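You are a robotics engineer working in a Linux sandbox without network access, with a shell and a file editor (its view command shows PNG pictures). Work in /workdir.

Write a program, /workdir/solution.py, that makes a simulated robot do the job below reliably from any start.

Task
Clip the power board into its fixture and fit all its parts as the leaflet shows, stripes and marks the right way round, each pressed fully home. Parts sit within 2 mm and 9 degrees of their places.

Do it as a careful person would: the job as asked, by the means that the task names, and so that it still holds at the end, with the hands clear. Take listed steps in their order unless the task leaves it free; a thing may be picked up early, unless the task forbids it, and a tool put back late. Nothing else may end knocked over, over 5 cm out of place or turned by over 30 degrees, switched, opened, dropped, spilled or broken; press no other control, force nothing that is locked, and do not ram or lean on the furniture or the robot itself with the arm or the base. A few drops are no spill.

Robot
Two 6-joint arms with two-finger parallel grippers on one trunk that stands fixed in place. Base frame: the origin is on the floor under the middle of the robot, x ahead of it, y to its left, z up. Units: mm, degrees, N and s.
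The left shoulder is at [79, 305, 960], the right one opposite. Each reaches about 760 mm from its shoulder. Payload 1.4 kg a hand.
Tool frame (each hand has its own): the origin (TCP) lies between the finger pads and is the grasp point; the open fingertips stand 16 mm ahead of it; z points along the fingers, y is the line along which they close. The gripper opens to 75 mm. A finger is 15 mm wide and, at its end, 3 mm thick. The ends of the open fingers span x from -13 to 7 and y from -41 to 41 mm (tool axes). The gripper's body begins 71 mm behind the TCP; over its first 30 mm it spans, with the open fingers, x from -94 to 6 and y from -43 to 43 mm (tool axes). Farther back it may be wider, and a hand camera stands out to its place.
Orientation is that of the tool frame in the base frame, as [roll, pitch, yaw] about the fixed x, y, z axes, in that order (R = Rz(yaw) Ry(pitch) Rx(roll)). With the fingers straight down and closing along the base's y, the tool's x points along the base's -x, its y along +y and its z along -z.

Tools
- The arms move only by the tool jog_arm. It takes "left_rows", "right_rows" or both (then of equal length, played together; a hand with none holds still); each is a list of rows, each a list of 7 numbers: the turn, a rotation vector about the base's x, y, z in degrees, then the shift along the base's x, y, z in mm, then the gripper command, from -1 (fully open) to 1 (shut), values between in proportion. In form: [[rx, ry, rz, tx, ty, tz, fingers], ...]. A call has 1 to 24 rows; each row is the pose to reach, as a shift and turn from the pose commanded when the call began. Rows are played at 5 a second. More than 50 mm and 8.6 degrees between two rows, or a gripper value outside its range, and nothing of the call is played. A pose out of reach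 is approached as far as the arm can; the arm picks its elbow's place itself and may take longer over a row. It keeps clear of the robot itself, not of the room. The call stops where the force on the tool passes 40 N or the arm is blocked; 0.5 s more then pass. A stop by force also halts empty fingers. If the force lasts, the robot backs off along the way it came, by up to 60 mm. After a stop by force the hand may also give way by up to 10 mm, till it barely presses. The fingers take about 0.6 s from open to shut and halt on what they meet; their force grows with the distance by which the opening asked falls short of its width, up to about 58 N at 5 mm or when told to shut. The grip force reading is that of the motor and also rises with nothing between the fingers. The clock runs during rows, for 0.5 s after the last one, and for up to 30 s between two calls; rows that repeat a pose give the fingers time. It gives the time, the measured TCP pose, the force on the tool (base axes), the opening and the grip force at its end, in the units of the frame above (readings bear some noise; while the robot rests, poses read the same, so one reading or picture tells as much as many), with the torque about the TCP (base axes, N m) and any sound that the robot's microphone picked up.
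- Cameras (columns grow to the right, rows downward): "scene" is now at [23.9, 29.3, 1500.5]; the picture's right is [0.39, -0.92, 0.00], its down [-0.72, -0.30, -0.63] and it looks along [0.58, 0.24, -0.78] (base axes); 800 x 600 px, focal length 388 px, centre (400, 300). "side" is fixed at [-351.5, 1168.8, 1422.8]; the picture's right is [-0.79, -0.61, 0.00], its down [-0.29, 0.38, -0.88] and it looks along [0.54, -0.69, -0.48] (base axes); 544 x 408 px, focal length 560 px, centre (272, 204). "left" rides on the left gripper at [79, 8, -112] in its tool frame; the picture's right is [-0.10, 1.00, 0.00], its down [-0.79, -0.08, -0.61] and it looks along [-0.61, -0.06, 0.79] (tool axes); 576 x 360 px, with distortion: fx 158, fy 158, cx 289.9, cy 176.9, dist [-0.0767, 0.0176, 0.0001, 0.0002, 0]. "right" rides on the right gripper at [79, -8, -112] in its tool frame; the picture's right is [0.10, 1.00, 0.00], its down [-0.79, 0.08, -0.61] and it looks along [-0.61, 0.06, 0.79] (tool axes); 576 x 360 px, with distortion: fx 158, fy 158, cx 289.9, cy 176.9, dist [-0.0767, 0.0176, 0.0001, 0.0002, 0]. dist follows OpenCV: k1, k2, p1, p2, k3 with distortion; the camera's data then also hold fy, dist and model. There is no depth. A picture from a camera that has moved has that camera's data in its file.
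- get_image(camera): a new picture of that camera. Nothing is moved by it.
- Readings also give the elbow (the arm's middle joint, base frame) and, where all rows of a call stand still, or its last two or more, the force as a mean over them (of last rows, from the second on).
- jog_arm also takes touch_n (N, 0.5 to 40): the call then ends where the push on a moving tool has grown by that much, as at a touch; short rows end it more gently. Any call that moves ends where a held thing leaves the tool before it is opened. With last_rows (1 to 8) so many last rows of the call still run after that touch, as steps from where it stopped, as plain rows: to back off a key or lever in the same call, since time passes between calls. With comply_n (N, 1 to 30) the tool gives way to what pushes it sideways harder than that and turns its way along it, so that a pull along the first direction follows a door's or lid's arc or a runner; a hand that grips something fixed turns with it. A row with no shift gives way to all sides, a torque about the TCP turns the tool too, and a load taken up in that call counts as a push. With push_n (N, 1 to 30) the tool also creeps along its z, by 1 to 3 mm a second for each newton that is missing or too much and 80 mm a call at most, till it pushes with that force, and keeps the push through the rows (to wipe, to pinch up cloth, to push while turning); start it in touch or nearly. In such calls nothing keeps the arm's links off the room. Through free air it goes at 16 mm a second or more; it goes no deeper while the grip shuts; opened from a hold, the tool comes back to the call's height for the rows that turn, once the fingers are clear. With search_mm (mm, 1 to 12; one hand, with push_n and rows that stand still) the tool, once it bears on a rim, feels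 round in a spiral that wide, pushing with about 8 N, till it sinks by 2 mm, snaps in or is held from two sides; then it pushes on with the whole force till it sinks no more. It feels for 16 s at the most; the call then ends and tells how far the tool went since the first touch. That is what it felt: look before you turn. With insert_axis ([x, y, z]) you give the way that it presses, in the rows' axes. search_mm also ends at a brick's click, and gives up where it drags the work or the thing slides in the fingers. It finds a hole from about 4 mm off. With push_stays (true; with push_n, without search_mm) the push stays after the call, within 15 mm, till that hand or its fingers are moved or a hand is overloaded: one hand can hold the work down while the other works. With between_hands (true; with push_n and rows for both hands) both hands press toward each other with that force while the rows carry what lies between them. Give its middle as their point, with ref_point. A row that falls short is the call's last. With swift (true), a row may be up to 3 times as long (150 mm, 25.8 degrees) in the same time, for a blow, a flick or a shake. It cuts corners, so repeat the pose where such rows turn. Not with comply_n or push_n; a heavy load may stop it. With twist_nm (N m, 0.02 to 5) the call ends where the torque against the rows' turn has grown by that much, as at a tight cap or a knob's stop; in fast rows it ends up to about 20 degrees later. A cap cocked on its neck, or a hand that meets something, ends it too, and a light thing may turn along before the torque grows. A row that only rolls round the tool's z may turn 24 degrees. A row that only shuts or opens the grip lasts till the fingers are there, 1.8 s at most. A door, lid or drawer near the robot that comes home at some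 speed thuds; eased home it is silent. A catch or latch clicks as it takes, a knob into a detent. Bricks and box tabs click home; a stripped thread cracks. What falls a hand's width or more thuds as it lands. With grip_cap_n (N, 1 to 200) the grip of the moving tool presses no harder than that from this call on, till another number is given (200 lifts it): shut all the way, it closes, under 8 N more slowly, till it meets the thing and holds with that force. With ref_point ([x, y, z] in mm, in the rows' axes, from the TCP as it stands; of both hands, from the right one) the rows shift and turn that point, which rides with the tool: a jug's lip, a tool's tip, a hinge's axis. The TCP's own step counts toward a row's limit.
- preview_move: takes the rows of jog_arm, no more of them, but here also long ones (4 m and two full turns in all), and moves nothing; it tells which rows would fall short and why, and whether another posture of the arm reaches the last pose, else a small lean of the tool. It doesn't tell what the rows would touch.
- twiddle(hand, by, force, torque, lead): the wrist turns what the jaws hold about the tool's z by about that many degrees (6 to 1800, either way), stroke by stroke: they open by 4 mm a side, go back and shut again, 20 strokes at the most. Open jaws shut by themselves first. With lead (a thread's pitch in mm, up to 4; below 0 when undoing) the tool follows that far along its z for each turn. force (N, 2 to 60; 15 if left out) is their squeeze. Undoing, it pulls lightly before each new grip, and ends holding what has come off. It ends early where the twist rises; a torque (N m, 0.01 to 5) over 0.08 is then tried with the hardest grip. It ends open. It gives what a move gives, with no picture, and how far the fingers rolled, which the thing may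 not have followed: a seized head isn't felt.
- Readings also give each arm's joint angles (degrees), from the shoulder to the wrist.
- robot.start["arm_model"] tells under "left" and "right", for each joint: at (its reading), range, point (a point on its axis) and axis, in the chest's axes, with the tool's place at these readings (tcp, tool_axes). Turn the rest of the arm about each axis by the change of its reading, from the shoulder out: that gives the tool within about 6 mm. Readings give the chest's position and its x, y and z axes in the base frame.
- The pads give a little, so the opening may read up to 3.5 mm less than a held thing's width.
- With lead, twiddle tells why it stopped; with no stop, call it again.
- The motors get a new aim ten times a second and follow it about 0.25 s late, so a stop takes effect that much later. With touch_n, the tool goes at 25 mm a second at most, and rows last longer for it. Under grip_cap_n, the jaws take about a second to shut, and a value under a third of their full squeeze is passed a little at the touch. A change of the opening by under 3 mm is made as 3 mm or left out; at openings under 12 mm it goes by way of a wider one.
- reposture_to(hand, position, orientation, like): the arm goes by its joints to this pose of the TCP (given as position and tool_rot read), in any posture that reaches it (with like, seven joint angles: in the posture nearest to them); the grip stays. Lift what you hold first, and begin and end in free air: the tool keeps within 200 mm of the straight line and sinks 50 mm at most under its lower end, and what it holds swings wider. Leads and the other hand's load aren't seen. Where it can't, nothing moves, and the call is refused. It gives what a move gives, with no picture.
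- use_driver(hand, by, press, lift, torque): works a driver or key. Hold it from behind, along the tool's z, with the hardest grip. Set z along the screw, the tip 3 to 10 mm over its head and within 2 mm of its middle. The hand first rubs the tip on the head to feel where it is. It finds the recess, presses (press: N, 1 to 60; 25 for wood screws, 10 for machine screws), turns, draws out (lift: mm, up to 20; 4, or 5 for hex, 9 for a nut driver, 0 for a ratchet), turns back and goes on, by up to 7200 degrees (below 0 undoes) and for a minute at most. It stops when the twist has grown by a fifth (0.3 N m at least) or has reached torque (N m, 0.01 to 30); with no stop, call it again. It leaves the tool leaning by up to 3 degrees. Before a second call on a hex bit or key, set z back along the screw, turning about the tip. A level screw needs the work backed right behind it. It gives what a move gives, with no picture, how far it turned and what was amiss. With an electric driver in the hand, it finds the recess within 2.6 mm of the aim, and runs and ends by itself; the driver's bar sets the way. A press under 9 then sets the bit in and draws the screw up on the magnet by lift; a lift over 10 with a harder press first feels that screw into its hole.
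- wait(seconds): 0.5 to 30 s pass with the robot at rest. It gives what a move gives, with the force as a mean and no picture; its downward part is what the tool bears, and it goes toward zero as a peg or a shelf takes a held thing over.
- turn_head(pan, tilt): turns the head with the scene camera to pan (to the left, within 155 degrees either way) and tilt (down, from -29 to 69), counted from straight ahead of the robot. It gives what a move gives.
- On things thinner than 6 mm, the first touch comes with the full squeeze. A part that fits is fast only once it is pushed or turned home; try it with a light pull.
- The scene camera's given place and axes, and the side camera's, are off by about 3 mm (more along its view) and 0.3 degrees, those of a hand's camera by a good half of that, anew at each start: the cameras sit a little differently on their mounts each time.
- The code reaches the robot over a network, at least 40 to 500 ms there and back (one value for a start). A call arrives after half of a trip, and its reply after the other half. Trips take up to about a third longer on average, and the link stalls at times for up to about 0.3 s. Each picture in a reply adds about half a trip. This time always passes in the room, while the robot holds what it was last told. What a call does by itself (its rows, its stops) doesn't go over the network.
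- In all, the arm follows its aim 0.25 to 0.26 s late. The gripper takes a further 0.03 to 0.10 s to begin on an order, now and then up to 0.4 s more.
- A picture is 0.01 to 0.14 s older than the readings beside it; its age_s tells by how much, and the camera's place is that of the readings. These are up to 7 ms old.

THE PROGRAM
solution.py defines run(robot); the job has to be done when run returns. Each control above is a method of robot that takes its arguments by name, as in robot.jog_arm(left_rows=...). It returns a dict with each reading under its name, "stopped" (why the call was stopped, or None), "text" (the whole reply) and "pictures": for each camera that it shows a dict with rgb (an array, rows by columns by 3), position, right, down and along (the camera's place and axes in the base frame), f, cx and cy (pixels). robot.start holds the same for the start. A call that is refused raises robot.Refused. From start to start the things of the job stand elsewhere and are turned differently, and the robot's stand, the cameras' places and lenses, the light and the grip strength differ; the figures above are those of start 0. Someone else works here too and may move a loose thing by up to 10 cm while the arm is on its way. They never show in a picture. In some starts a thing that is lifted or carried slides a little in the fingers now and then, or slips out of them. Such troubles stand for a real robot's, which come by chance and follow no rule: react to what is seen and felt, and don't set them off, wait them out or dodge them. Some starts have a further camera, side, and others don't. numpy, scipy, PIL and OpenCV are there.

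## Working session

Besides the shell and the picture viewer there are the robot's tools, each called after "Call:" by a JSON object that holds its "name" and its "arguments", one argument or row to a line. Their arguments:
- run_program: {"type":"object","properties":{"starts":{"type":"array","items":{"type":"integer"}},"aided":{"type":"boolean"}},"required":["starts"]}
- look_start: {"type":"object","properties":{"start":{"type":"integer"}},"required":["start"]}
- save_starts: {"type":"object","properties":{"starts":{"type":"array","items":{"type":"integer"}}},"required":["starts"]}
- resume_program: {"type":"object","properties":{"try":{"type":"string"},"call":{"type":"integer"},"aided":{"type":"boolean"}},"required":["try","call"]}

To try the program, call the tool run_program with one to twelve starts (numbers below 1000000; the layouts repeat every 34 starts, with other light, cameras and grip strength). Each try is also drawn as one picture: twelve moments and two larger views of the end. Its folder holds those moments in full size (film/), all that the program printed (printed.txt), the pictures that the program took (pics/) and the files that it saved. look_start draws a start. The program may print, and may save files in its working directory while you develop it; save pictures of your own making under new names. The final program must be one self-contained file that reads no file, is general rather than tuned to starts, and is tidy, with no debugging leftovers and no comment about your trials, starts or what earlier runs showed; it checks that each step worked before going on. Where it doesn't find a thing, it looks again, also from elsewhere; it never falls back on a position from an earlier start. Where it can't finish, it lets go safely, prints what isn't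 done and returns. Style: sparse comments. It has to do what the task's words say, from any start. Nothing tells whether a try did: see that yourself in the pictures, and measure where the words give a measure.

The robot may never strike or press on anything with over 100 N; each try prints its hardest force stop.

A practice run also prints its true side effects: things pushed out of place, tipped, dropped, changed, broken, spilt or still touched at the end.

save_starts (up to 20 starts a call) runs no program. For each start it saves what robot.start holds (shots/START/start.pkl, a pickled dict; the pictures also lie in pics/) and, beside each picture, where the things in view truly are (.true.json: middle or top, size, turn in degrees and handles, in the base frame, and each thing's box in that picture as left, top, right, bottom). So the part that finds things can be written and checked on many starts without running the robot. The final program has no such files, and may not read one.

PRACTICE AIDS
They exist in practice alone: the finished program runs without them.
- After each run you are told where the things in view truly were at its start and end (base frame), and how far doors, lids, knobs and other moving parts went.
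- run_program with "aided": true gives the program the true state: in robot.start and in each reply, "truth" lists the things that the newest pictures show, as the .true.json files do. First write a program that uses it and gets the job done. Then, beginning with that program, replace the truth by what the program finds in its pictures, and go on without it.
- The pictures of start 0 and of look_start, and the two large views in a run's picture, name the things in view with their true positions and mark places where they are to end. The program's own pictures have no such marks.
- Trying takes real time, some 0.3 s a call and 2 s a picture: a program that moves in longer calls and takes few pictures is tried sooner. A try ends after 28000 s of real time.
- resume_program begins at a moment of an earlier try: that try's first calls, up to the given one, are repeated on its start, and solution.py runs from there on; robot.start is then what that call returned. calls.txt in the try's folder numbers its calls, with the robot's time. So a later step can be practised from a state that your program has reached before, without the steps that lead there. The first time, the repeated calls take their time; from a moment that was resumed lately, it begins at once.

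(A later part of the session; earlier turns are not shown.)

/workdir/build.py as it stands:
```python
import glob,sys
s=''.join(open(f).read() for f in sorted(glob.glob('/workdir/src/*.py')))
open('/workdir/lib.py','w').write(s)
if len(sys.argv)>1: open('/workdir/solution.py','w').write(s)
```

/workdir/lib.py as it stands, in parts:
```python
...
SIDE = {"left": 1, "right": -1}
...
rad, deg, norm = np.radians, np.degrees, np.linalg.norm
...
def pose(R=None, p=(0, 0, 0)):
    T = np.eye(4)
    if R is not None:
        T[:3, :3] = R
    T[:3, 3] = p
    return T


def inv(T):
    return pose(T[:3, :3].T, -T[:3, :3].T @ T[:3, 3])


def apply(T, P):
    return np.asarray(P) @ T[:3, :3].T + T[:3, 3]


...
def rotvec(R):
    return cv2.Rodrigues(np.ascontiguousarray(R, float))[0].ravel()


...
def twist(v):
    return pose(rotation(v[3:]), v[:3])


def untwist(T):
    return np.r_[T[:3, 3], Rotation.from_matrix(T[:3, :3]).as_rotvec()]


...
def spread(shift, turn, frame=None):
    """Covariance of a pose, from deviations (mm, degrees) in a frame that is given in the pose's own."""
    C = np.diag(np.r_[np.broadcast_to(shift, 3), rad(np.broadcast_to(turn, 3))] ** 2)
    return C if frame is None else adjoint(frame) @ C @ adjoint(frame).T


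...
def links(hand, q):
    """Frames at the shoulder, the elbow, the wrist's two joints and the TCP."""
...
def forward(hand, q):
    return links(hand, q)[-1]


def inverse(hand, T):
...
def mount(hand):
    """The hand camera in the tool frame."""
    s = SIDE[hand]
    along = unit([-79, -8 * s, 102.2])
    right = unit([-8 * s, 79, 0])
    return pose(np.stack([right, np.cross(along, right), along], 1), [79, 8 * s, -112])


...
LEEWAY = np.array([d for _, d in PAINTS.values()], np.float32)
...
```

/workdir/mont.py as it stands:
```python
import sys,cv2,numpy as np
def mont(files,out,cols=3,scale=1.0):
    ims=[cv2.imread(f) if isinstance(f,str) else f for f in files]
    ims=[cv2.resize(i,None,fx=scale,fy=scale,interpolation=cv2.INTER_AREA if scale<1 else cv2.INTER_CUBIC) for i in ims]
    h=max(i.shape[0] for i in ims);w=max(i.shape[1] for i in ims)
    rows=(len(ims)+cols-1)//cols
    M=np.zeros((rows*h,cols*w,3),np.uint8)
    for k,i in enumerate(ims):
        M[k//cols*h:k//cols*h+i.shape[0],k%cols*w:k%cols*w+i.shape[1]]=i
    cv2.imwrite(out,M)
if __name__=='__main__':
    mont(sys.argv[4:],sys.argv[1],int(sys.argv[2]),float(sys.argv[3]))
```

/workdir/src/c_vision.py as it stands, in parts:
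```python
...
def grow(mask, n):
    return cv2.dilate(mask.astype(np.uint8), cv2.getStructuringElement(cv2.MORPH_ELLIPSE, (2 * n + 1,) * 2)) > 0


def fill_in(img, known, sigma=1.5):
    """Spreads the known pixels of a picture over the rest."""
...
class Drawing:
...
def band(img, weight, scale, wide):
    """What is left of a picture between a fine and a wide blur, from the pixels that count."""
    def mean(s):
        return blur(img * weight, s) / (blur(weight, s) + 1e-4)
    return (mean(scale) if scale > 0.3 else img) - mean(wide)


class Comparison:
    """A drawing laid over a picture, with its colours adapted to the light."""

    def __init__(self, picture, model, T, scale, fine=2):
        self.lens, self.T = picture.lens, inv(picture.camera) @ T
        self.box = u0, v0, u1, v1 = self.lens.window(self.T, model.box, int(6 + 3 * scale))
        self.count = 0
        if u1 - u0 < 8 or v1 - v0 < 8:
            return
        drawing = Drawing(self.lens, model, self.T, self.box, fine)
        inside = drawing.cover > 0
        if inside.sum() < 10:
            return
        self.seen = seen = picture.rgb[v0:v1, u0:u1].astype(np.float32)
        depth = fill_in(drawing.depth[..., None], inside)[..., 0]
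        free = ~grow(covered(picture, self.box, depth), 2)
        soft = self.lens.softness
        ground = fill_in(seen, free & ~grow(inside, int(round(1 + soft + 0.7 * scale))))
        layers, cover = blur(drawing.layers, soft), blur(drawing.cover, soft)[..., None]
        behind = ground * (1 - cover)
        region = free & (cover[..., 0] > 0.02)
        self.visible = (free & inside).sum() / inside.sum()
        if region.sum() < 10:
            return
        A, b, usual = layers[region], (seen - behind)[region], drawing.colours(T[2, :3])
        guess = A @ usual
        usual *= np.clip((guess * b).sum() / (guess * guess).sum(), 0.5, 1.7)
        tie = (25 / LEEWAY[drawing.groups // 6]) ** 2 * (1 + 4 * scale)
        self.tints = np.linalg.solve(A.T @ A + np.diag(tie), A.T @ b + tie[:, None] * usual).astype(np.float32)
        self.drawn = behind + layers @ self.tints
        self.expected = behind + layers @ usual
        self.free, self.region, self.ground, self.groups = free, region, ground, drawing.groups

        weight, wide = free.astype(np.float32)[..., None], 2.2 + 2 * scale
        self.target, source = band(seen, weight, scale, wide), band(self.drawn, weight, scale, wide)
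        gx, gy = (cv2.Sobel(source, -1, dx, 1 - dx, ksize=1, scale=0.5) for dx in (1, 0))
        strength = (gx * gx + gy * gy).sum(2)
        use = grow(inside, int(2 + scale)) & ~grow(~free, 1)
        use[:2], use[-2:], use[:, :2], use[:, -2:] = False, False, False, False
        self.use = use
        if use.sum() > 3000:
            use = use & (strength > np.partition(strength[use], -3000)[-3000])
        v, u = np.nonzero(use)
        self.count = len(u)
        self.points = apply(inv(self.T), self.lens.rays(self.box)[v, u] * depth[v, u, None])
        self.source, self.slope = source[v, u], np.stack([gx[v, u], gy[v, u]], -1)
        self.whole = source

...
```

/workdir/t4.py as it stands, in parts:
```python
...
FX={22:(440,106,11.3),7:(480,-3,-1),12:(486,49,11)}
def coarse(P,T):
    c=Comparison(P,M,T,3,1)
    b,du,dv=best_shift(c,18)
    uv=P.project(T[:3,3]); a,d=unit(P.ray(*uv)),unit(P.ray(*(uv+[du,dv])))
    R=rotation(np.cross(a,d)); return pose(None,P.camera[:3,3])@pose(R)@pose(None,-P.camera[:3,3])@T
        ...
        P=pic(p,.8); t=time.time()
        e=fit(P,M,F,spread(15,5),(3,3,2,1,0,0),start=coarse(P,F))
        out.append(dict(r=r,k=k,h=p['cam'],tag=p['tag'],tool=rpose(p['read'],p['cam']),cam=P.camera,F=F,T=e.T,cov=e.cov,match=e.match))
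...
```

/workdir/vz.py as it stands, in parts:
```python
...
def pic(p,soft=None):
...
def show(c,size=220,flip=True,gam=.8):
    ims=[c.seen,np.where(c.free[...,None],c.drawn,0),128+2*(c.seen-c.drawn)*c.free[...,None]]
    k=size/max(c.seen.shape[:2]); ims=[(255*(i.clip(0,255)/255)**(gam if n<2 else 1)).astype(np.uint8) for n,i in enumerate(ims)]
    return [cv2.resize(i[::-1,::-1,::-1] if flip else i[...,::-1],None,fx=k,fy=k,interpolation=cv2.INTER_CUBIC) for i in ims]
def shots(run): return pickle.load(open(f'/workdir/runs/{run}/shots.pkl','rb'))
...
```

View /workdir/v/a.png

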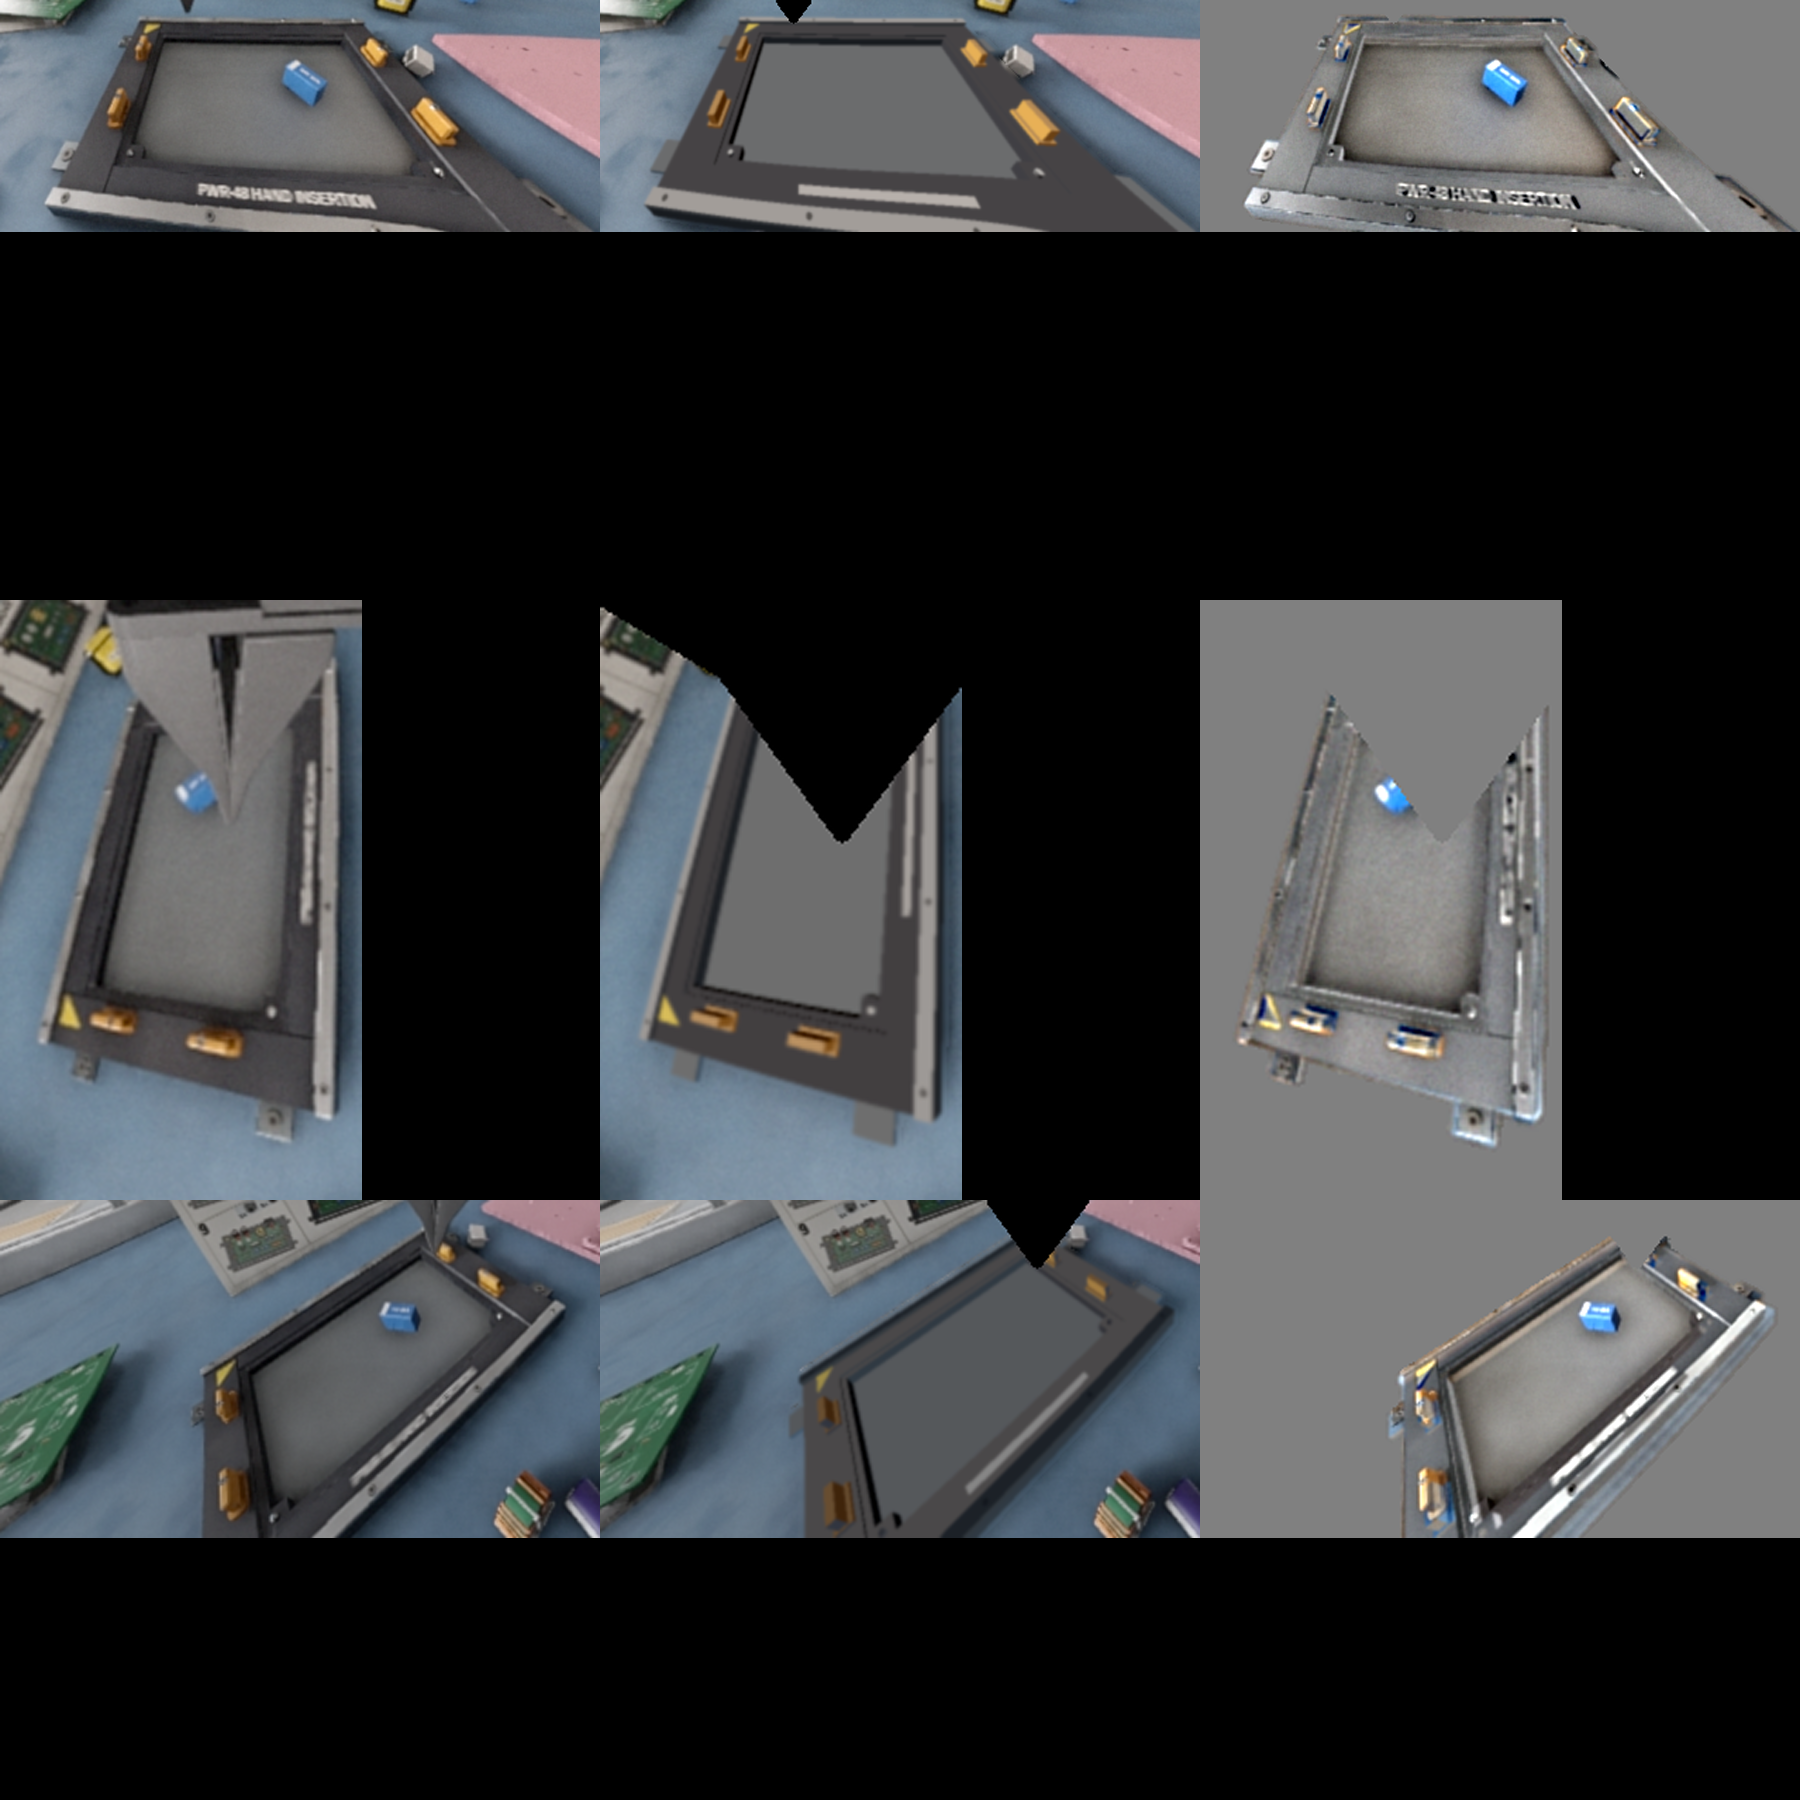

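```bash
cd /workdir && python - <<'E'
s=open('src/c_vision.py').read()
s=s.replace("""        ground = fill_in(seen, free & ~grow(inside, int(round(1 + soft + 0.7 * scale))))
""","""        ground = fill_in(seen, free & ~grow(inside, int(round(1 + soft + 1.5 * scale))), 1.5 + scale)
""")
s=s.replace("""        gx, gy = (cv2.Sobel(source, -1, dx, 1 - dx, ksize=1, scale=0.5) for dx in (1, 0))
""","""        own = layers @ self.tints
        gx, gy = (band(slope(own, k) - ground * slope(cover, k), weight, scale, wide) for k in (0, 1))
""")
s=s.replace("""class Comparison:""","""def slope(img, axis):
    return cv2.Sobel(img, -1, 1 - axis, axis, ksize=1, scale=0.5).reshape(img.shape)


class Comparison:""")
s=s.replace("int(6 + 3 * scale))","int(6 + 4 * scale))")
s=s.replace("""        if use.sum() > 3000:
            use = use & (strength > np.partition(strength[use], -3000)[-3000])
        v, u = np.nonzero(use)
""","""        if scale > 1.5:
            use = use & (np.add(*np.indices(use.shape)) % 2 == 0) & (np.arange(u1 - u0) % int(scale) == 0)
        if use.sum() > 3000:
            use = use & (strength > np.partition(strength[use], -3000)[-3000])
        v, u = np.nonzero(use)
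""")
open('src/c_vision.py','w').write(s)
E
python build.py; sed -i 's/(3,3,2,1,0,0)/(5,3,2,1,0,0)/' t4.py; cat >> t4.py <<'E'
  print(np.percentile([o['match'] for o in out],[5,10,25,50,75]))
E
python -c "
import pickle,numpy as np
print(np.percentile([o['match'] for o in pickle.load(open('cal.pkl','rb'))],[5,10,25,50,75]))"; OMP_NUM_THREADS=1 python t4.py
```

```text
[0.34591345 0.39867627 0.48766174 0.69988775 0.77411525]
22 9 left 0.59 [-16.52 -21.27  19.95] [-4.73  1.44 -0.01] 0.32
22 18 left 0.52 [-1.78 -1.28  5.28] [ 2.9  -2.03 -0.34] 0.34
22 27 left 0.77 [ 3.66 -8.06  9.88] [-3.1  -6.07  0.11] 0.35
22 36 left 0.55 [ 1.55  3.77 -2.79] [-3.5  -1.51  0.14] 0.37
22 45 left 0.7 [ 0.2  -2.65 -2.3 ] [ -1.42 -14.63  -0.04] 0.38
22 54 left 0.7 [ 0.62 -6.75 -6.99] [ -0.79 -18.     0.09] 0.35
22 63 right 0.64 [-3.39  2.83  1.09] [ 2.08 -6.2   1.4 ] 0.36
22 72 right 0.62 [1.48 1.97 6.2 ] [0.62 0.32 1.45] 0.36
22 81 right 0.68 [-0.15  6.14 -2.54] [ 1.1  -3.56  1.69] 0.28
22 90 right 0.79 [-0.71  8.09  3.5 ] [0.57 0.51 1.72] 0.38
22 99 right 0.79 [-2.18  2.22 -0.57] [ 0.38 -0.02  1.57] 0.26
22 108 right 0.79 [-1.36  1.97 -1.19] [ 0.4  -0.3   1.56] 0.27
7 9 left 0.58 [ 3.02 -0.17  5.16] [-0.09 -1.32  0.07] 0.47
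7 18 left 0.76 [ -3.43 -12.35  23.98] [-1.04  4.8  -1.18] 0.29
7 27 left 0.82 [ 3.96 -9.96 21.61] [-0.92  3.97 -0.1 ] 0.18
7 36 left 0.73 [-1.41 -4.84 -0.11] [ 0.67 -0.74 -0.61] 0.38
7 45 left 0.81 [ 4.85 -1.47  3.92] [ 0.2  -1.19 -0.26] 0.3
7 54 left 0.28 [-2.04  0.41  3.99] [ 0.19 -1.57 -0.17] 0.28
7 63 right 0.47 [ -1.95 -13.     8.17] [ 0.8   1.78 -2.05] 0.4
7 72 right 0.18 [-2.67  4.22  6.68] [-6.71  3.76 -0.68] 0.51
7 81 right 0.69 [4.25 2.78 0.92] [ 0.94  0.85 -3.16] 0.27
7 90 right 0.43 [ 1.17 -4.24  5.32] [ 0.44 -1.87 -2.87] 0.29
7 99 right 0.28 [ 2.64  0.65 -3.72] [-0.49 -1.1  -2.71] 0.31
7 108 right 0.75 [ 6.2  -7.19 -6.71] [-0.72 -3.55 -2.94] 0.28
12 9 left 0.7 [  7.29 -11.78  -2.15] [-2.05 -4.58 -0.57] 0.32
12 18 left 0.7 [-6.16 -2.41  3.71] [-2.55 -6.02 -0.86] 0.42
12 27 left 0.75 [  5.52 -10.93   6.39] [-1.35 -4.28 -0.38] 0.27
12 36 left 0.75 [-5.8  -2.78  8.45] [-2.56 -3.98 -0.72] 0.35
12 45 left 0.48 [ -0.96 -21.54  -6.8 ] [  0.7  -19.31  -0.58] 0.3
12 54 left 0.48 [ -1.43 -20.3   -6.78] [  0.37 -16.83  -0.53] 0.31
12 63 right 0.68 [-5.55  5.31 14.44] [ 1.3   3.05 -0.56] 0.31
12 72 right 0.65 [3.09 1.05 5.9 ] [ 0.52  0.2  -0.83] 0.38
12 81 right 0.59 [ 3.68 -3.07  7.29] [ 0.99  0.06 -0.53] 0.36
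12 90 right 0.76 [1.33 3.87 7.2 ] [ 1.41 -0.74 -0.9 ] 0.28
12 99 right 0.32 [ -0.55 -11.84   7.13] [-1.23 -3.36 -1.73] 0.28
12 108 right 0.44 [-3.04 -9.7   9.78] [-4.43 -3.61 -3.86] 0.22
[0.28 0.34 0.46 0.67 0.77]
```

```bash
cd /workdir && rm -f v/*.png; cat > t5.py <<'E'
from t4 import *
ims=[]
for r,k in((7,72),(12,99),(22,54),(7,99)):
    x,y,yaw=FX[r];F=pose(rz(rad(yaw-90)),[x,y,752]);P=pic(shots(f'009_start{r}')[k],.8)
    T=coarse(P,F); ims+=show(Comparison(P,M,T,0),480)[:2]
    for sc in (5,3,2,1,0,0):
        e=fit(P,M,F,spread(15,5),(sc,),start=T); T=e.T; print(sc,round(e.match,2),e.T[:3,3]-F[:3,3],deg(rotvec(e.T[:3,:3]@F[:3,:3].T)),np.sqrt(np.diag(e.cov))*[1,1,1,57,57,57],e.last.count)
    ims+=show(e.last,480)[1:]
mont(ims,'v/a.png',4)
E
OMP_NUM_THREADS=1 python t5.py
```

```text
5 0.61 [-2.   -0.61  5.17] [-5.3   4.26 -2.84] [0.24 0.07 0.21 0.16 0.19 0.07] 2999
3 0.55 [-2.46  1.77  3.64] [-5.17  4.46 -1.75] [0.18 0.07 0.18 0.12 0.15 0.06] 2999
2 0.46 [-2.56  4.07  3.82] [-6.17  4.49 -1.54] [0.17 0.07 0.17 0.11 0.14 0.06] 2999
1 0.45 [-2.91  4.83  5.35] [-7.16  3.98 -1.65] [0.14 0.06 0.18 0.1  0.12 0.06] 2999
0 0.15 [-2.73  4.49  6.1 ] [-7.02  3.86 -1.2 ] [0.13 0.06 0.16 0.1  0.12 0.06] 2999
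0 0.18 [-2.67  4.22  6.68] [-6.71  3.76 -0.68] [0.13 0.06 0.16 0.1  0.12 0.06] 2999
5 0.7 [-3.04 -6.    3.85] [-2.25 -3.92 -1.03] [0.28 0.21 0.43 0.19 0.19 0.09] 1883
3 0.7 [ -3.98 -13.42  10.31] [-3.35 -0.72 -2.01] [0.26 0.16 0.4  0.19 0.16 0.07] 2999
2 0.66 [ -4.61 -15.94  13.49] [-3.92 -0.19 -2.2 ] [0.23 0.17 0.34 0.16 0.14 0.06] 2999
1 0.53 [ -2.99 -13.37   9.92] [-2.76 -1.88 -2.05] [0.21 0.16 0.29 0.13 0.12 0.06] 2999
0 0.32 [ -1.26 -12.17   7.93] [-1.67 -2.73 -1.79] [0.19 0.14 0.28 0.14 0.12 0.06] 2999
0 0.32 [ -0.55 -11.84   7.13] [-1.23 -3.36 -1.73] [0.19 0.14 0.29 0.14 0.12 0.06] 2999
5 0.7 [  4.9   -6.5  -11.48] [-3.47 -9.64 -0.97] [0.57 0.4  0.65 0.56 0.36 0.21] 1982
3 0.61 [  2.97  -7.76 -11.97] [ -2.29 -16.34  -0.7 ] [0.35 0.27 0.49 0.51 0.31 0.11] 2999
2 0.64 [-1.31 -8.25 -7.44] [  0.2  -21.52   0.31] [0.25 0.2  0.43 0.45 0.29 0.08] 2999
1 0.78 [-1.4  -8.26 -6.17] [  0.53 -21.18   0.43] [0.21 0.15 0.45 0.42 0.29 0.06] 2999
0 0.7 [-0.36 -7.27 -6.35] [ -0.29 -19.65   0.28] [0.19 0.14 0.44 0.38 0.29 0.06] 2999
0 0.7 [ 0.62 -6.75 -6.99] [ -0.79 -18.     0.09] [0.2  0.15 0.43 0.4  0.28 0.06] 2999
5 0.56 [-2.7  -5.41  5.6 ] [-4.23  6.04 -2.78] [0.23 0.12 0.37 0.25 0.17 0.08] 2174
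3 0.63 [-1.81 -3.43  2.35] [-4.04  5.38 -2.6 ] [0.21 0.12 0.3  0.19 0.13 0.06] 2999
2 0.53 [-0.63 -1.6   0.72] [-3.3   3.52 -2.36] [0.19 0.12 0.28 0.18 0.12 0.05] 2999
1 0.55 [ 0.16  0.31 -2.03] [-1.82 -0.46 -2.11] [0.17 0.1  0.26 0.16 0.1  0.05] 2999
0 0.31 [ 1.84  0.67 -3.08] [-0.63 -1.19 -2.3 ] [0.14 0.09 0.26 0.16 0.11 0.05] 2999
0 0.28 [ 2.64  0.65 -3.72] [-0.49 -1.1  -2.71] [0.14 0.09 0.26 0.16 0.11 0.05] 2999
```

View /workdir/v/a.png

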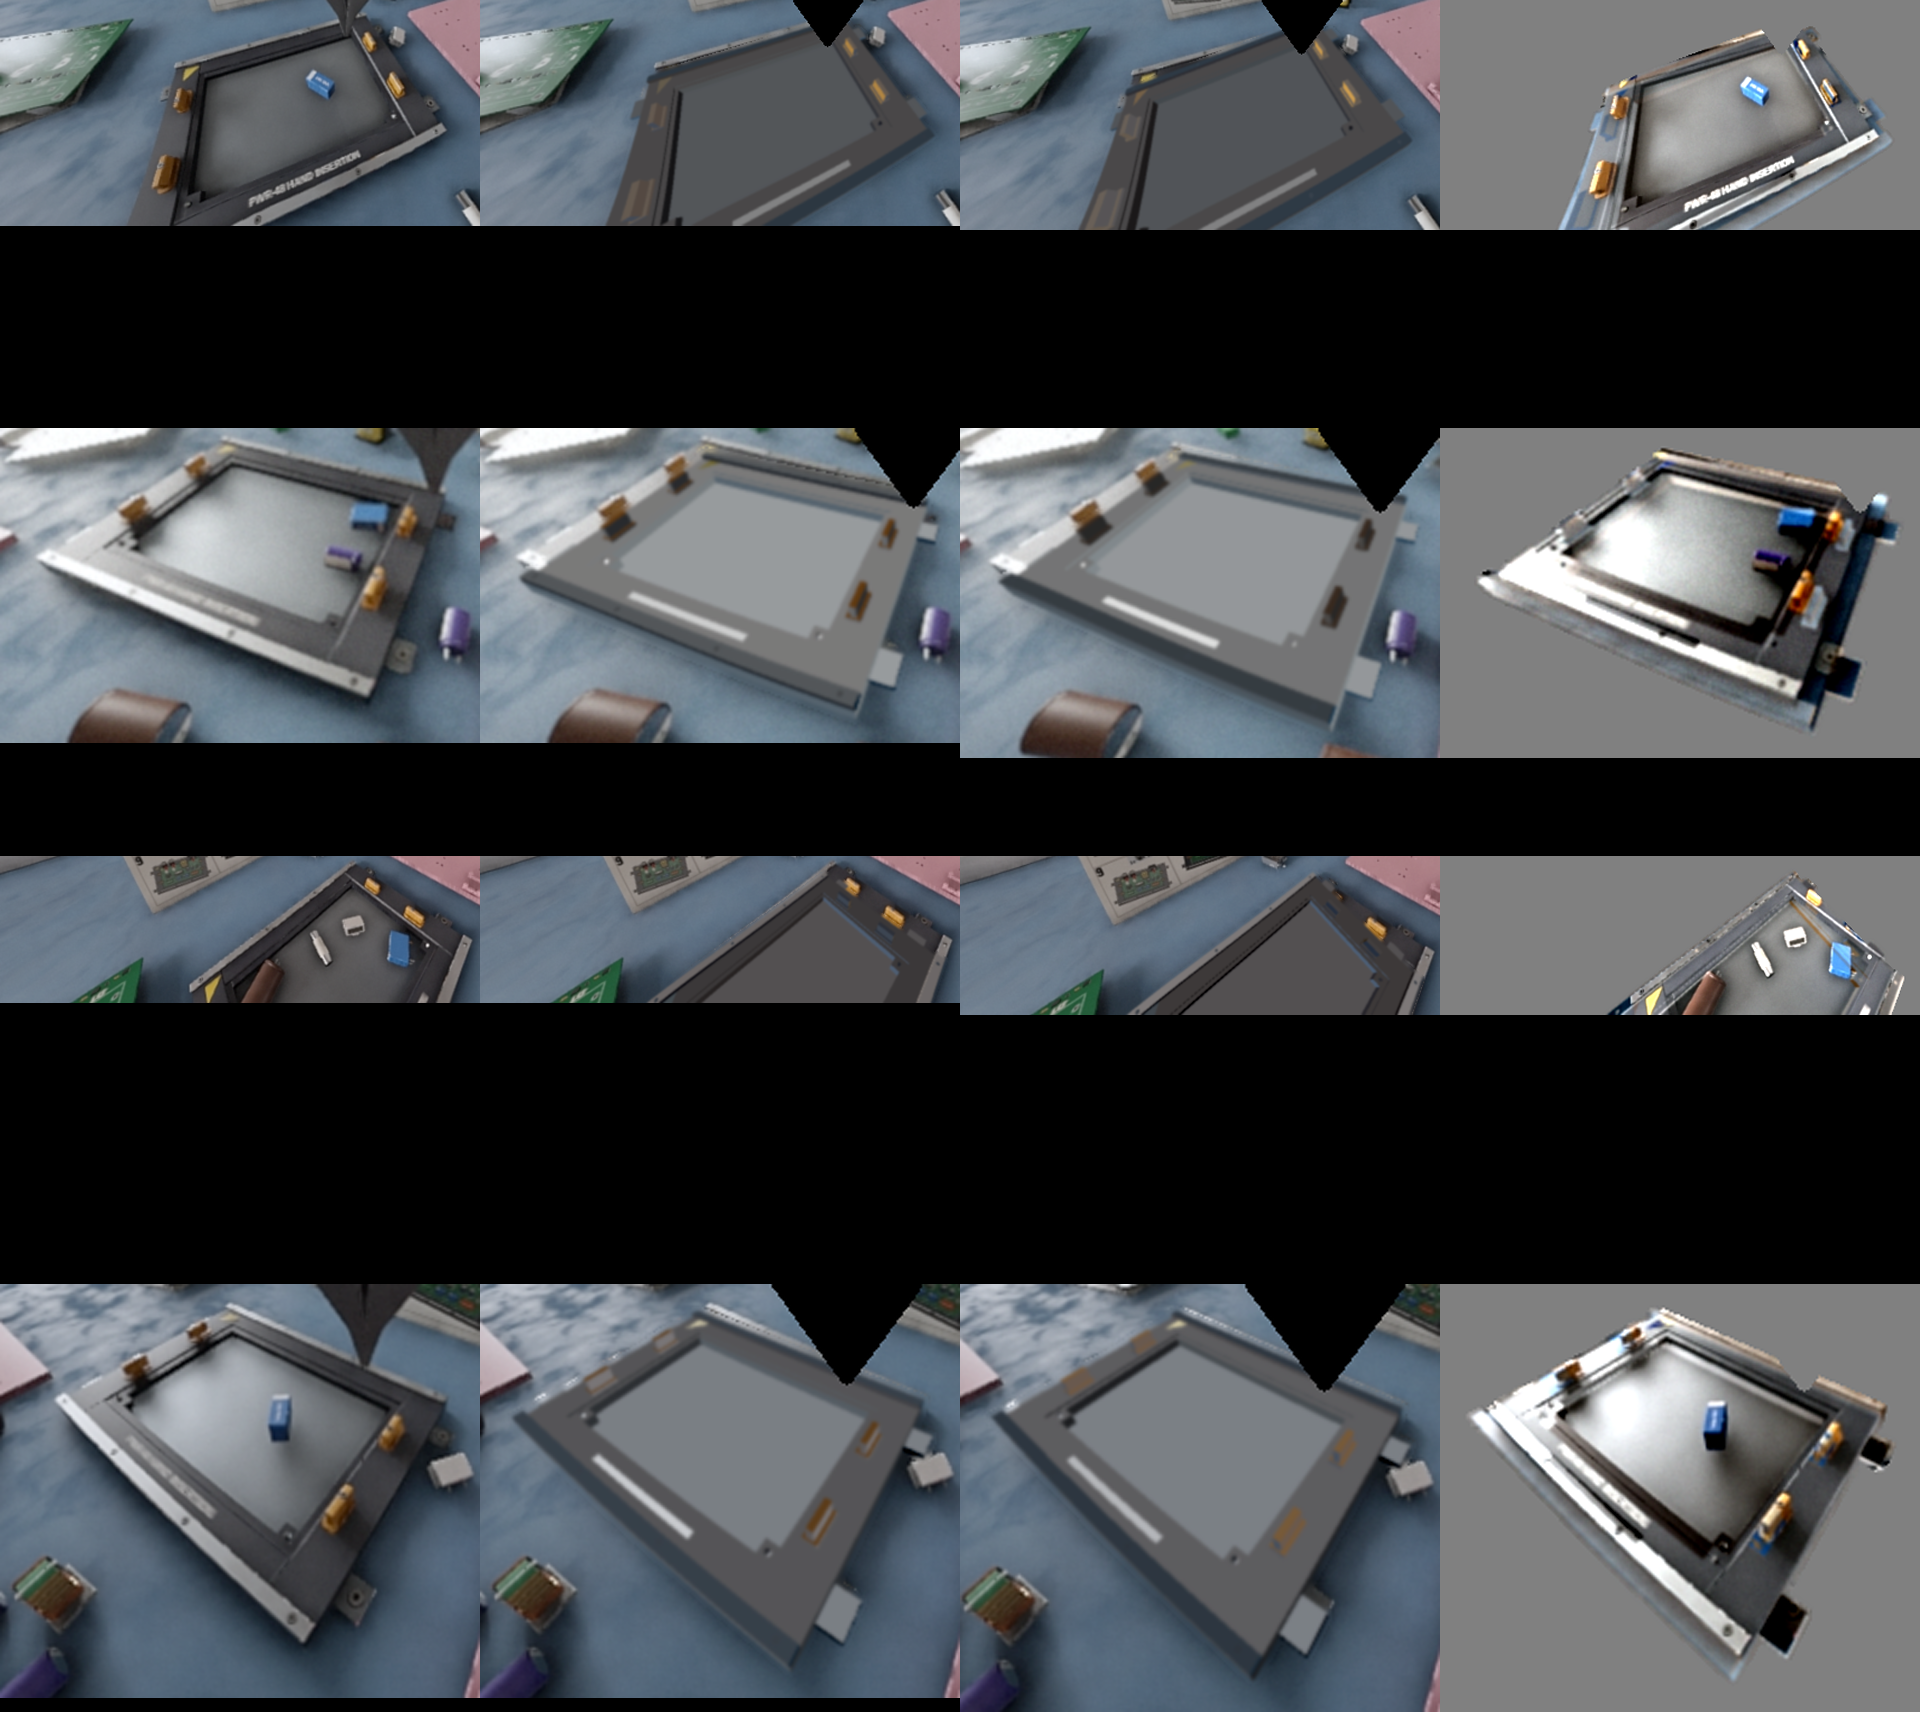

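```bash
cd /workdir && python - <<'E'
s=open('src/c_vision.py').read()
s=s.replace("""        tie = (25 / LEEWAY[drawing.groups // 6]) ** 2 * (1 + 4 * scale)
""","""        tie = (25 / LEEWAY[drawing.groups // 6]) ** 2 + (0.02 + 0.7 * scale ** 2) * (A * A).sum(0)
""")
open('src/c_vision.py','w').write(s)
E
python build.py; OMP_NUM_THREADS=1 python t4.py | tail -26
```

```text
22 108 right 0.78 [-1.22  3.01 -2.26] [ 0.56 -0.84  1.57] 0.27
7 9 left 0.58 [ 3.02 -0.13  5.18] [-0.09 -1.32  0.06] 0.48
7 18 left 0.77 [  1.56 -10.28  12.88] [-1.06  0.29 -0.98] 0.26
7 27 left 0.84 [ 4.87 -9.95 17.06] [-0.78  1.97 -0.05] 0.18
7 36 left 0.72 [-1.51 -4.87  0.13] [ 0.7  -0.95 -0.62] 0.37
7 45 left 0.81 [ 4.92 -1.54  3.84] [ 0.21 -1.28 -0.26] 0.3
7 54 left 0.83 [6.31 0.55 3.52] [ 0.02 -1.3  -0.13] 0.29
7 63 right 0.8 [11.23 -8.2   1.22] [-0.44 -0.24 -3.16] 0.38
7 72 right 0.67 [ 9.72 -4.62 -1.54] [-1.29  0.16 -2.78] 0.43
7 81 right 0.7 [4.33 2.81 0.88] [ 0.91  0.83 -3.2 ] 0.28
7 90 right 0.77 [ 9.05 -4.94  5.88] [ 0.66 -1.15 -2.83] 0.29
7 99 right 0.76 [10.98  0.63 -4.16] [-0.72 -0.75 -2.87] 0.29
7 108 right 0.76 [ 6.05 -7.06 -3.45] [-0.31 -1.27 -2.86] 0.28
12 9 left 0.82 [  6.72 -15.06   2.33] [-2.46 -2.32 -0.54] 0.33
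12 18 left 0.69 [-5.74 -5.12  4.28] [-2.84 -5.87 -0.97] 0.41
12 27 left 0.76 [  5.6  -10.78   6.51] [-1.34 -4.26 -0.36] 0.27
12 36 left 0.72 [ -3.21 -14.02  14.6 ] [-4.33  0.53 -1.29] 0.32
12 45 left 0.67 [ 3.    0.02 19.91] [-3.9   3.67 -1.11] 0.3
12 54 left 0.77 [  7.75 -17.33   7.68] [-2.18 -3.13 -0.77] 0.31
12 63 right 0.72 [-4.2   9.04  8.  ] [ 1.71 -0.24 -0.73] 0.32
12 72 right 0.73 [2.66 2.09 5.9 ] [ 1.2  -0.57 -0.85] 0.38
12 81 right 0.57 [1.56 5.96 8.68] [ 1.44 -0.61 -0.37] 0.36
12 90 right 0.76 [1.39 3.85 7.12] [ 1.34 -0.81 -0.92] 0.27
12 99 right 0.78 [7.5  5.84 2.19] [ 1.04 -4.92 -1.1 ] 0.25
12 108 right 0.79 [5.66 0.48 6.44] [ 1.01 -2.02 -1.08] 0.22
[0.58 0.64 0.71 0.76 0.8 ]
```

```bash
cd /workdir && cat > t7.py <<'E'
from vz import *
from scipy.optimize import least_squares
D=pickle.load(open('cal.pkl','rb'))
for h in SIDE:
    m=[inv(o['tool'])@o['cam'] for o in D if o['h']==h]; print(h,np.mean([untwist(inv(mount(h))@x) for x in m],0)*[1,1,1,57,57,57],np.std([untwist(inv(mount(h))@x) for x in m],0)*[1,1,1,57,57,57]); print(np.round(np.mean(m,0),4).tolist())
def jac(h,q):
    L=links(h,q);s=SIDE[h]
    ax=[np.array([0,0,-s]),L[0][:3,1],L[1][:3,1],L[2][:3,1],-s*L[3][:3,0],-s*L[4][:3,2]]
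    pt=[np.array([60,s*300,960.]),L[0][:3,3],L[1][:3,3],L[2][:3,3],L[3][:3,3],L[3][:3,3]]
    return L,np.array(ax),np.array(pt)
def grav(h,q):
    L,ax,pt=jac(h,q)
    ms=[(1,1.2,apply(L[0],[0,0,132])),(2,1.0,apply(L[1],[-50,0,120])),(3,.45,apply(L[2],[0,0,55])),(4,.4,apply(L[3],[0,0,35])),(5,.6,apply(L[4],[-40,0,-85]))]
    return np.array([sum(ax[j]@np.cross(p-pt[j],[0,0,-9.81*m]) for k,m,p in ms if k>=j)/1000 for j in range(6)])
if __name__=='__main__':
 for r in (22,7,12):
  for h in SIDE:
    O=[o for o in D if o['r']==r and o['h']==h and o['match']>.55 and o['tag'][0]=='cal']
    for o in O: o['q']=inverse(h,o['tool']); o['g']=grav(h,o['q']); o['m']=inv(o['tool'])@o['cam']; o['b']=np.tanh(deg(o['tag'][2]-o['q'])/.2); o['W']=np.linalg.cholesky(np.linalg.inv(o['cov']*4+spread(.3,.1))).T
    for name,sd in (('offs',[3]*6+[0]*12),('+grav',[3]*6+[2]*6+[0]*6),('+back',[3]*6+[2]*6+[1]*6)):
        sd=np.array(sd,float)
        def errs(x):
            F=O[0]['F']@twist([x[24],x[25],0,0,0,rad(x[26])]);M=twist(np.r_[x[18:21]*1.7,rad(x[21:24]*.2)]);y=x[:18]*sd
            return np.array([untwist(inv(inv(o['cam'])@o['T'])@inv(forward(h,o['q']+rad(y[:6]+y[6:12]*o['g']+y[12:]*o['b']))@o['m']@M)@F) for o in O])
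        def res(x): return np.r_[np.concatenate([o['W']@e for o,e in zip(O,errs(x))]),x]
        s=least_squares(res,np.zeros(27),loss='cauchy',f_scale=2,max_nfev=25);e=errs(s.x)*[1,1,1,57,57,57]
        print(r,h,len(O),name,round(s.cost),'mad',np.median(np.abs(e),0)*1.48,'|',(s.x[:18]*sd)[sd>0],s.x[18:])
E
OMP_NUM_THREADS=1 python t7.py
```

```text
left [-0.63  0.14 -0.07  0.14  0.16 -0.18] [0.18 0.19 0.16 0.05 0.06 0.06]
[[-0.0966, -0.7874, -0.6088, 78.9963], [0.9953, -0.0766, -0.0589, 7.3669], [-0.0003, -0.6116, 0.7911, -112.145], [0.0, 0.0, 0.0, 1.0]]
right [ 0.56  0.48  0.62  0.12 -0.05  0.15] [0.21 0.2  0.21 0.06 0.05 0.05]
[[0.0982, -0.7872, -0.6089, 78.2997], [0.9952, 0.0771, 0.0608, -7.362], [-0.0009, -0.6119, 0.7909, -111.8085], [0.0, 0.0, 0.0, 1.0]]
22 left 38 offs 430 mad [1.83 1.24 1.51 1.08 0.33 0.25] | [1.29 0.17 0.68 3.38 1.93 0.21] [  0.42   0.59  -0.94  -0.01  -0.27  -0.37  -0.29 -19.95  -0.54]
22 left 38 +grav 406 mad [1.54 1.1  1.51 1.24 0.29 0.27] | [ 1.12 -0.11  0.76  3.65  1.83  0.38 -0.    0.05 -0.12  0.68 -0.27  0.68] [  0.32   0.26  -0.26   0.46   0.09  -0.05  -0.24 -18.98  -0.22]
22 left 38 +back 339 mad [1.07 0.6  1.43 1.39 0.36 0.1 ] | [ 0.97 -0.29  0.54  3.62  1.67  0.39 -0.    0.07 -0.05  0.66  0.08 -0.61 -0.2  -0.07 -0.   -0.02 -0.05 -0.06] [ -0.     0.68  -0.44   0.45   0.47   0.33  -0.21 -19.88  -0.11]
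22 right 37 offs 372 mad [1.57 1.33 1.51 1.06 0.51 0.2 ] | [-0.38  0.56 -0.11  0.44  0.19  1.01] [ 0.73  0.57 -2.19 -1.17 -0.57 -0.61  0.36 -0.52  0.07]
22 right 37 +grav 353 mad [1.86 1.34 1.51 0.83 0.36 0.23] | [-0.36 -0.47  0.71  0.34  0.25  0.9   0.    0.06 -0.11  0.65  0.48  0.21] [ 0.23 -0.34 -1.2  -1.61 -0.13 -0.11  0.71 -1.13  0.16]
22 right 37 +back 270 mad [0.8  0.85 1.42 0.71 0.36 0.23] | [-0.35 -0.66  0.46  0.09  0.36  1.01  0.    0.06 -0.02  0.63  0.08 -0.05 -0.22 -0.08 -0.04 -0.08 -0.07 -0.09] [ 0.04 -0.22 -0.52 -1.1   0.03  0.07  0.2  -0.27  0.11]
7 left 40 offs 287 mad [1.19 1.08 1.08 0.55 0.41 0.2 ] | [-0.71 -0.27  0.93  0.58 -0.96  0.2 ] [-2.38 -0.13  0.16  0.39  0.17  0.47 -0.53 -4.04  0.4 ]
7 left 40 +grav 270 mad [1.   0.99 1.16 0.52 0.42 0.2 ] | [-0.72 -0.73  0.04  0.8  -0.96  0.18  0.    0.05  0.11  0.32 -0.03  8.39] [-2.25 -0.64  0.45  0.09  0.03  0.36 -0.55 -3.86  0.36]
7 left 40 +back 178 mad [0.57 0.54 0.96 0.61 0.47 0.13] | [-0.83 -0.39  0.22  0.72 -1.04  0.28 -0.    0.04  0.04  0.35  0.04  2.3  -0.18 -0.04  0.   -0.   -0.06 -0.05] [-2.27 -0.15 -0.01  0.27  0.21  0.49 -0.63 -2.86  0.56]
7 right 39 offs 333 mad [1.96 0.98 1.1  0.33 0.36 0.21] | [-0.68  0.02  0.18 -0.39 -1.92 -3.37] [ 0.68 -1.14 -2.61 -0.45  0.15 -0.14 -0.73  1.2   0.11]
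7 right 39 +grav 306 mad [1.62 1.06 1.02 0.62 0.22 0.22] | [-0.65 -1.32  0.52 -0.44 -1.92 -3.55 -0.    0.09  0.    0.57  0.44  2.34] [ 0.46 -1.49 -1.87 -0.06  0.49  0.17  0.05 -0.02  0.34]
7 right 39 +back 234 mad [0.91 0.51 1.08 0.57 0.3  0.16] | [-0.75 -0.6   0.11 -0.4  -1.99 -3.49  0.    0.07  0.02  0.37  0.48  2.24 -0.18 -0.05 -0.03 -0.01 -0.04 -0.05] [ 0.57 -0.94 -2.85 -0.63  0.45  0.11 -0.3   0.45  0.24]
12 left 38 offs 417 mad [2.51 1.32 1.61 0.98 0.36 0.22] | [0.45 0.26 0.54 3.39 0.42 0.37] [  1.62   0.08  -3.13   0.06   0.11  -0.27  -0.29 -19.48  -0.61]
12 left 38 +grav 398 mad [1.56 1.01 1.23 1.25 0.31 0.2 ] | [ 0.71 -1.37  0.92  3.49  0.3   0.39 -0.    0.11  0.03  0.42  0.73  0.19] [  1.49  -0.57  -2.45  -0.08   0.4   -0.05  -0.3  -23.51  -0.86]
12 left 38 +back 350 mad [1.36 0.61 1.36 1.31 0.29 0.11] | [ 0.49 -0.72  0.9   3.49  0.31  0.51  0.    0.08 -0.05  0.45  0.5  -0.15 -0.17 -0.06  0.    0.01  0.   -0.07] [  1.27  -0.2   -2.72   0.13   0.41  -0.03  -0.27 -21.22  -0.52]
12 right 38 offs 315 mad [1.6  1.19 1.25 0.69 0.29 0.32] | [-0.37  0.79 -0.5   1.6  -0.01 -1.84] [ 0.82  0.67  1.13  0.73  0.81  0.26  0.42 -5.74  0.63]
12 right 38 +grav 311 mad [1.56 1.12 1.18 0.75 0.27 0.32] | [-0.27  0.02 -0.08  1.61 -0.03 -1.79 -0.    0.04  0.01  0.02  0.41  2.39] [ 0.85  0.35  1.41  0.58  0.74  0.22  0.34 -7.84  0.67]
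12 right 38 +back 228 mad [0.71 0.58 1.02 0.68 0.26 0.15] | [-0.22  0.22 -0.55  1.75  0.04 -1.58 -0.    0.03  0.04  0.2   0.48  0.44 -0.18 -0.06 -0.02 -0.01 -0.03 -0.1 ] [ 0.81  0.16  1.91  0.31  0.5   0.08  0.37 -6.49  0.45]
```

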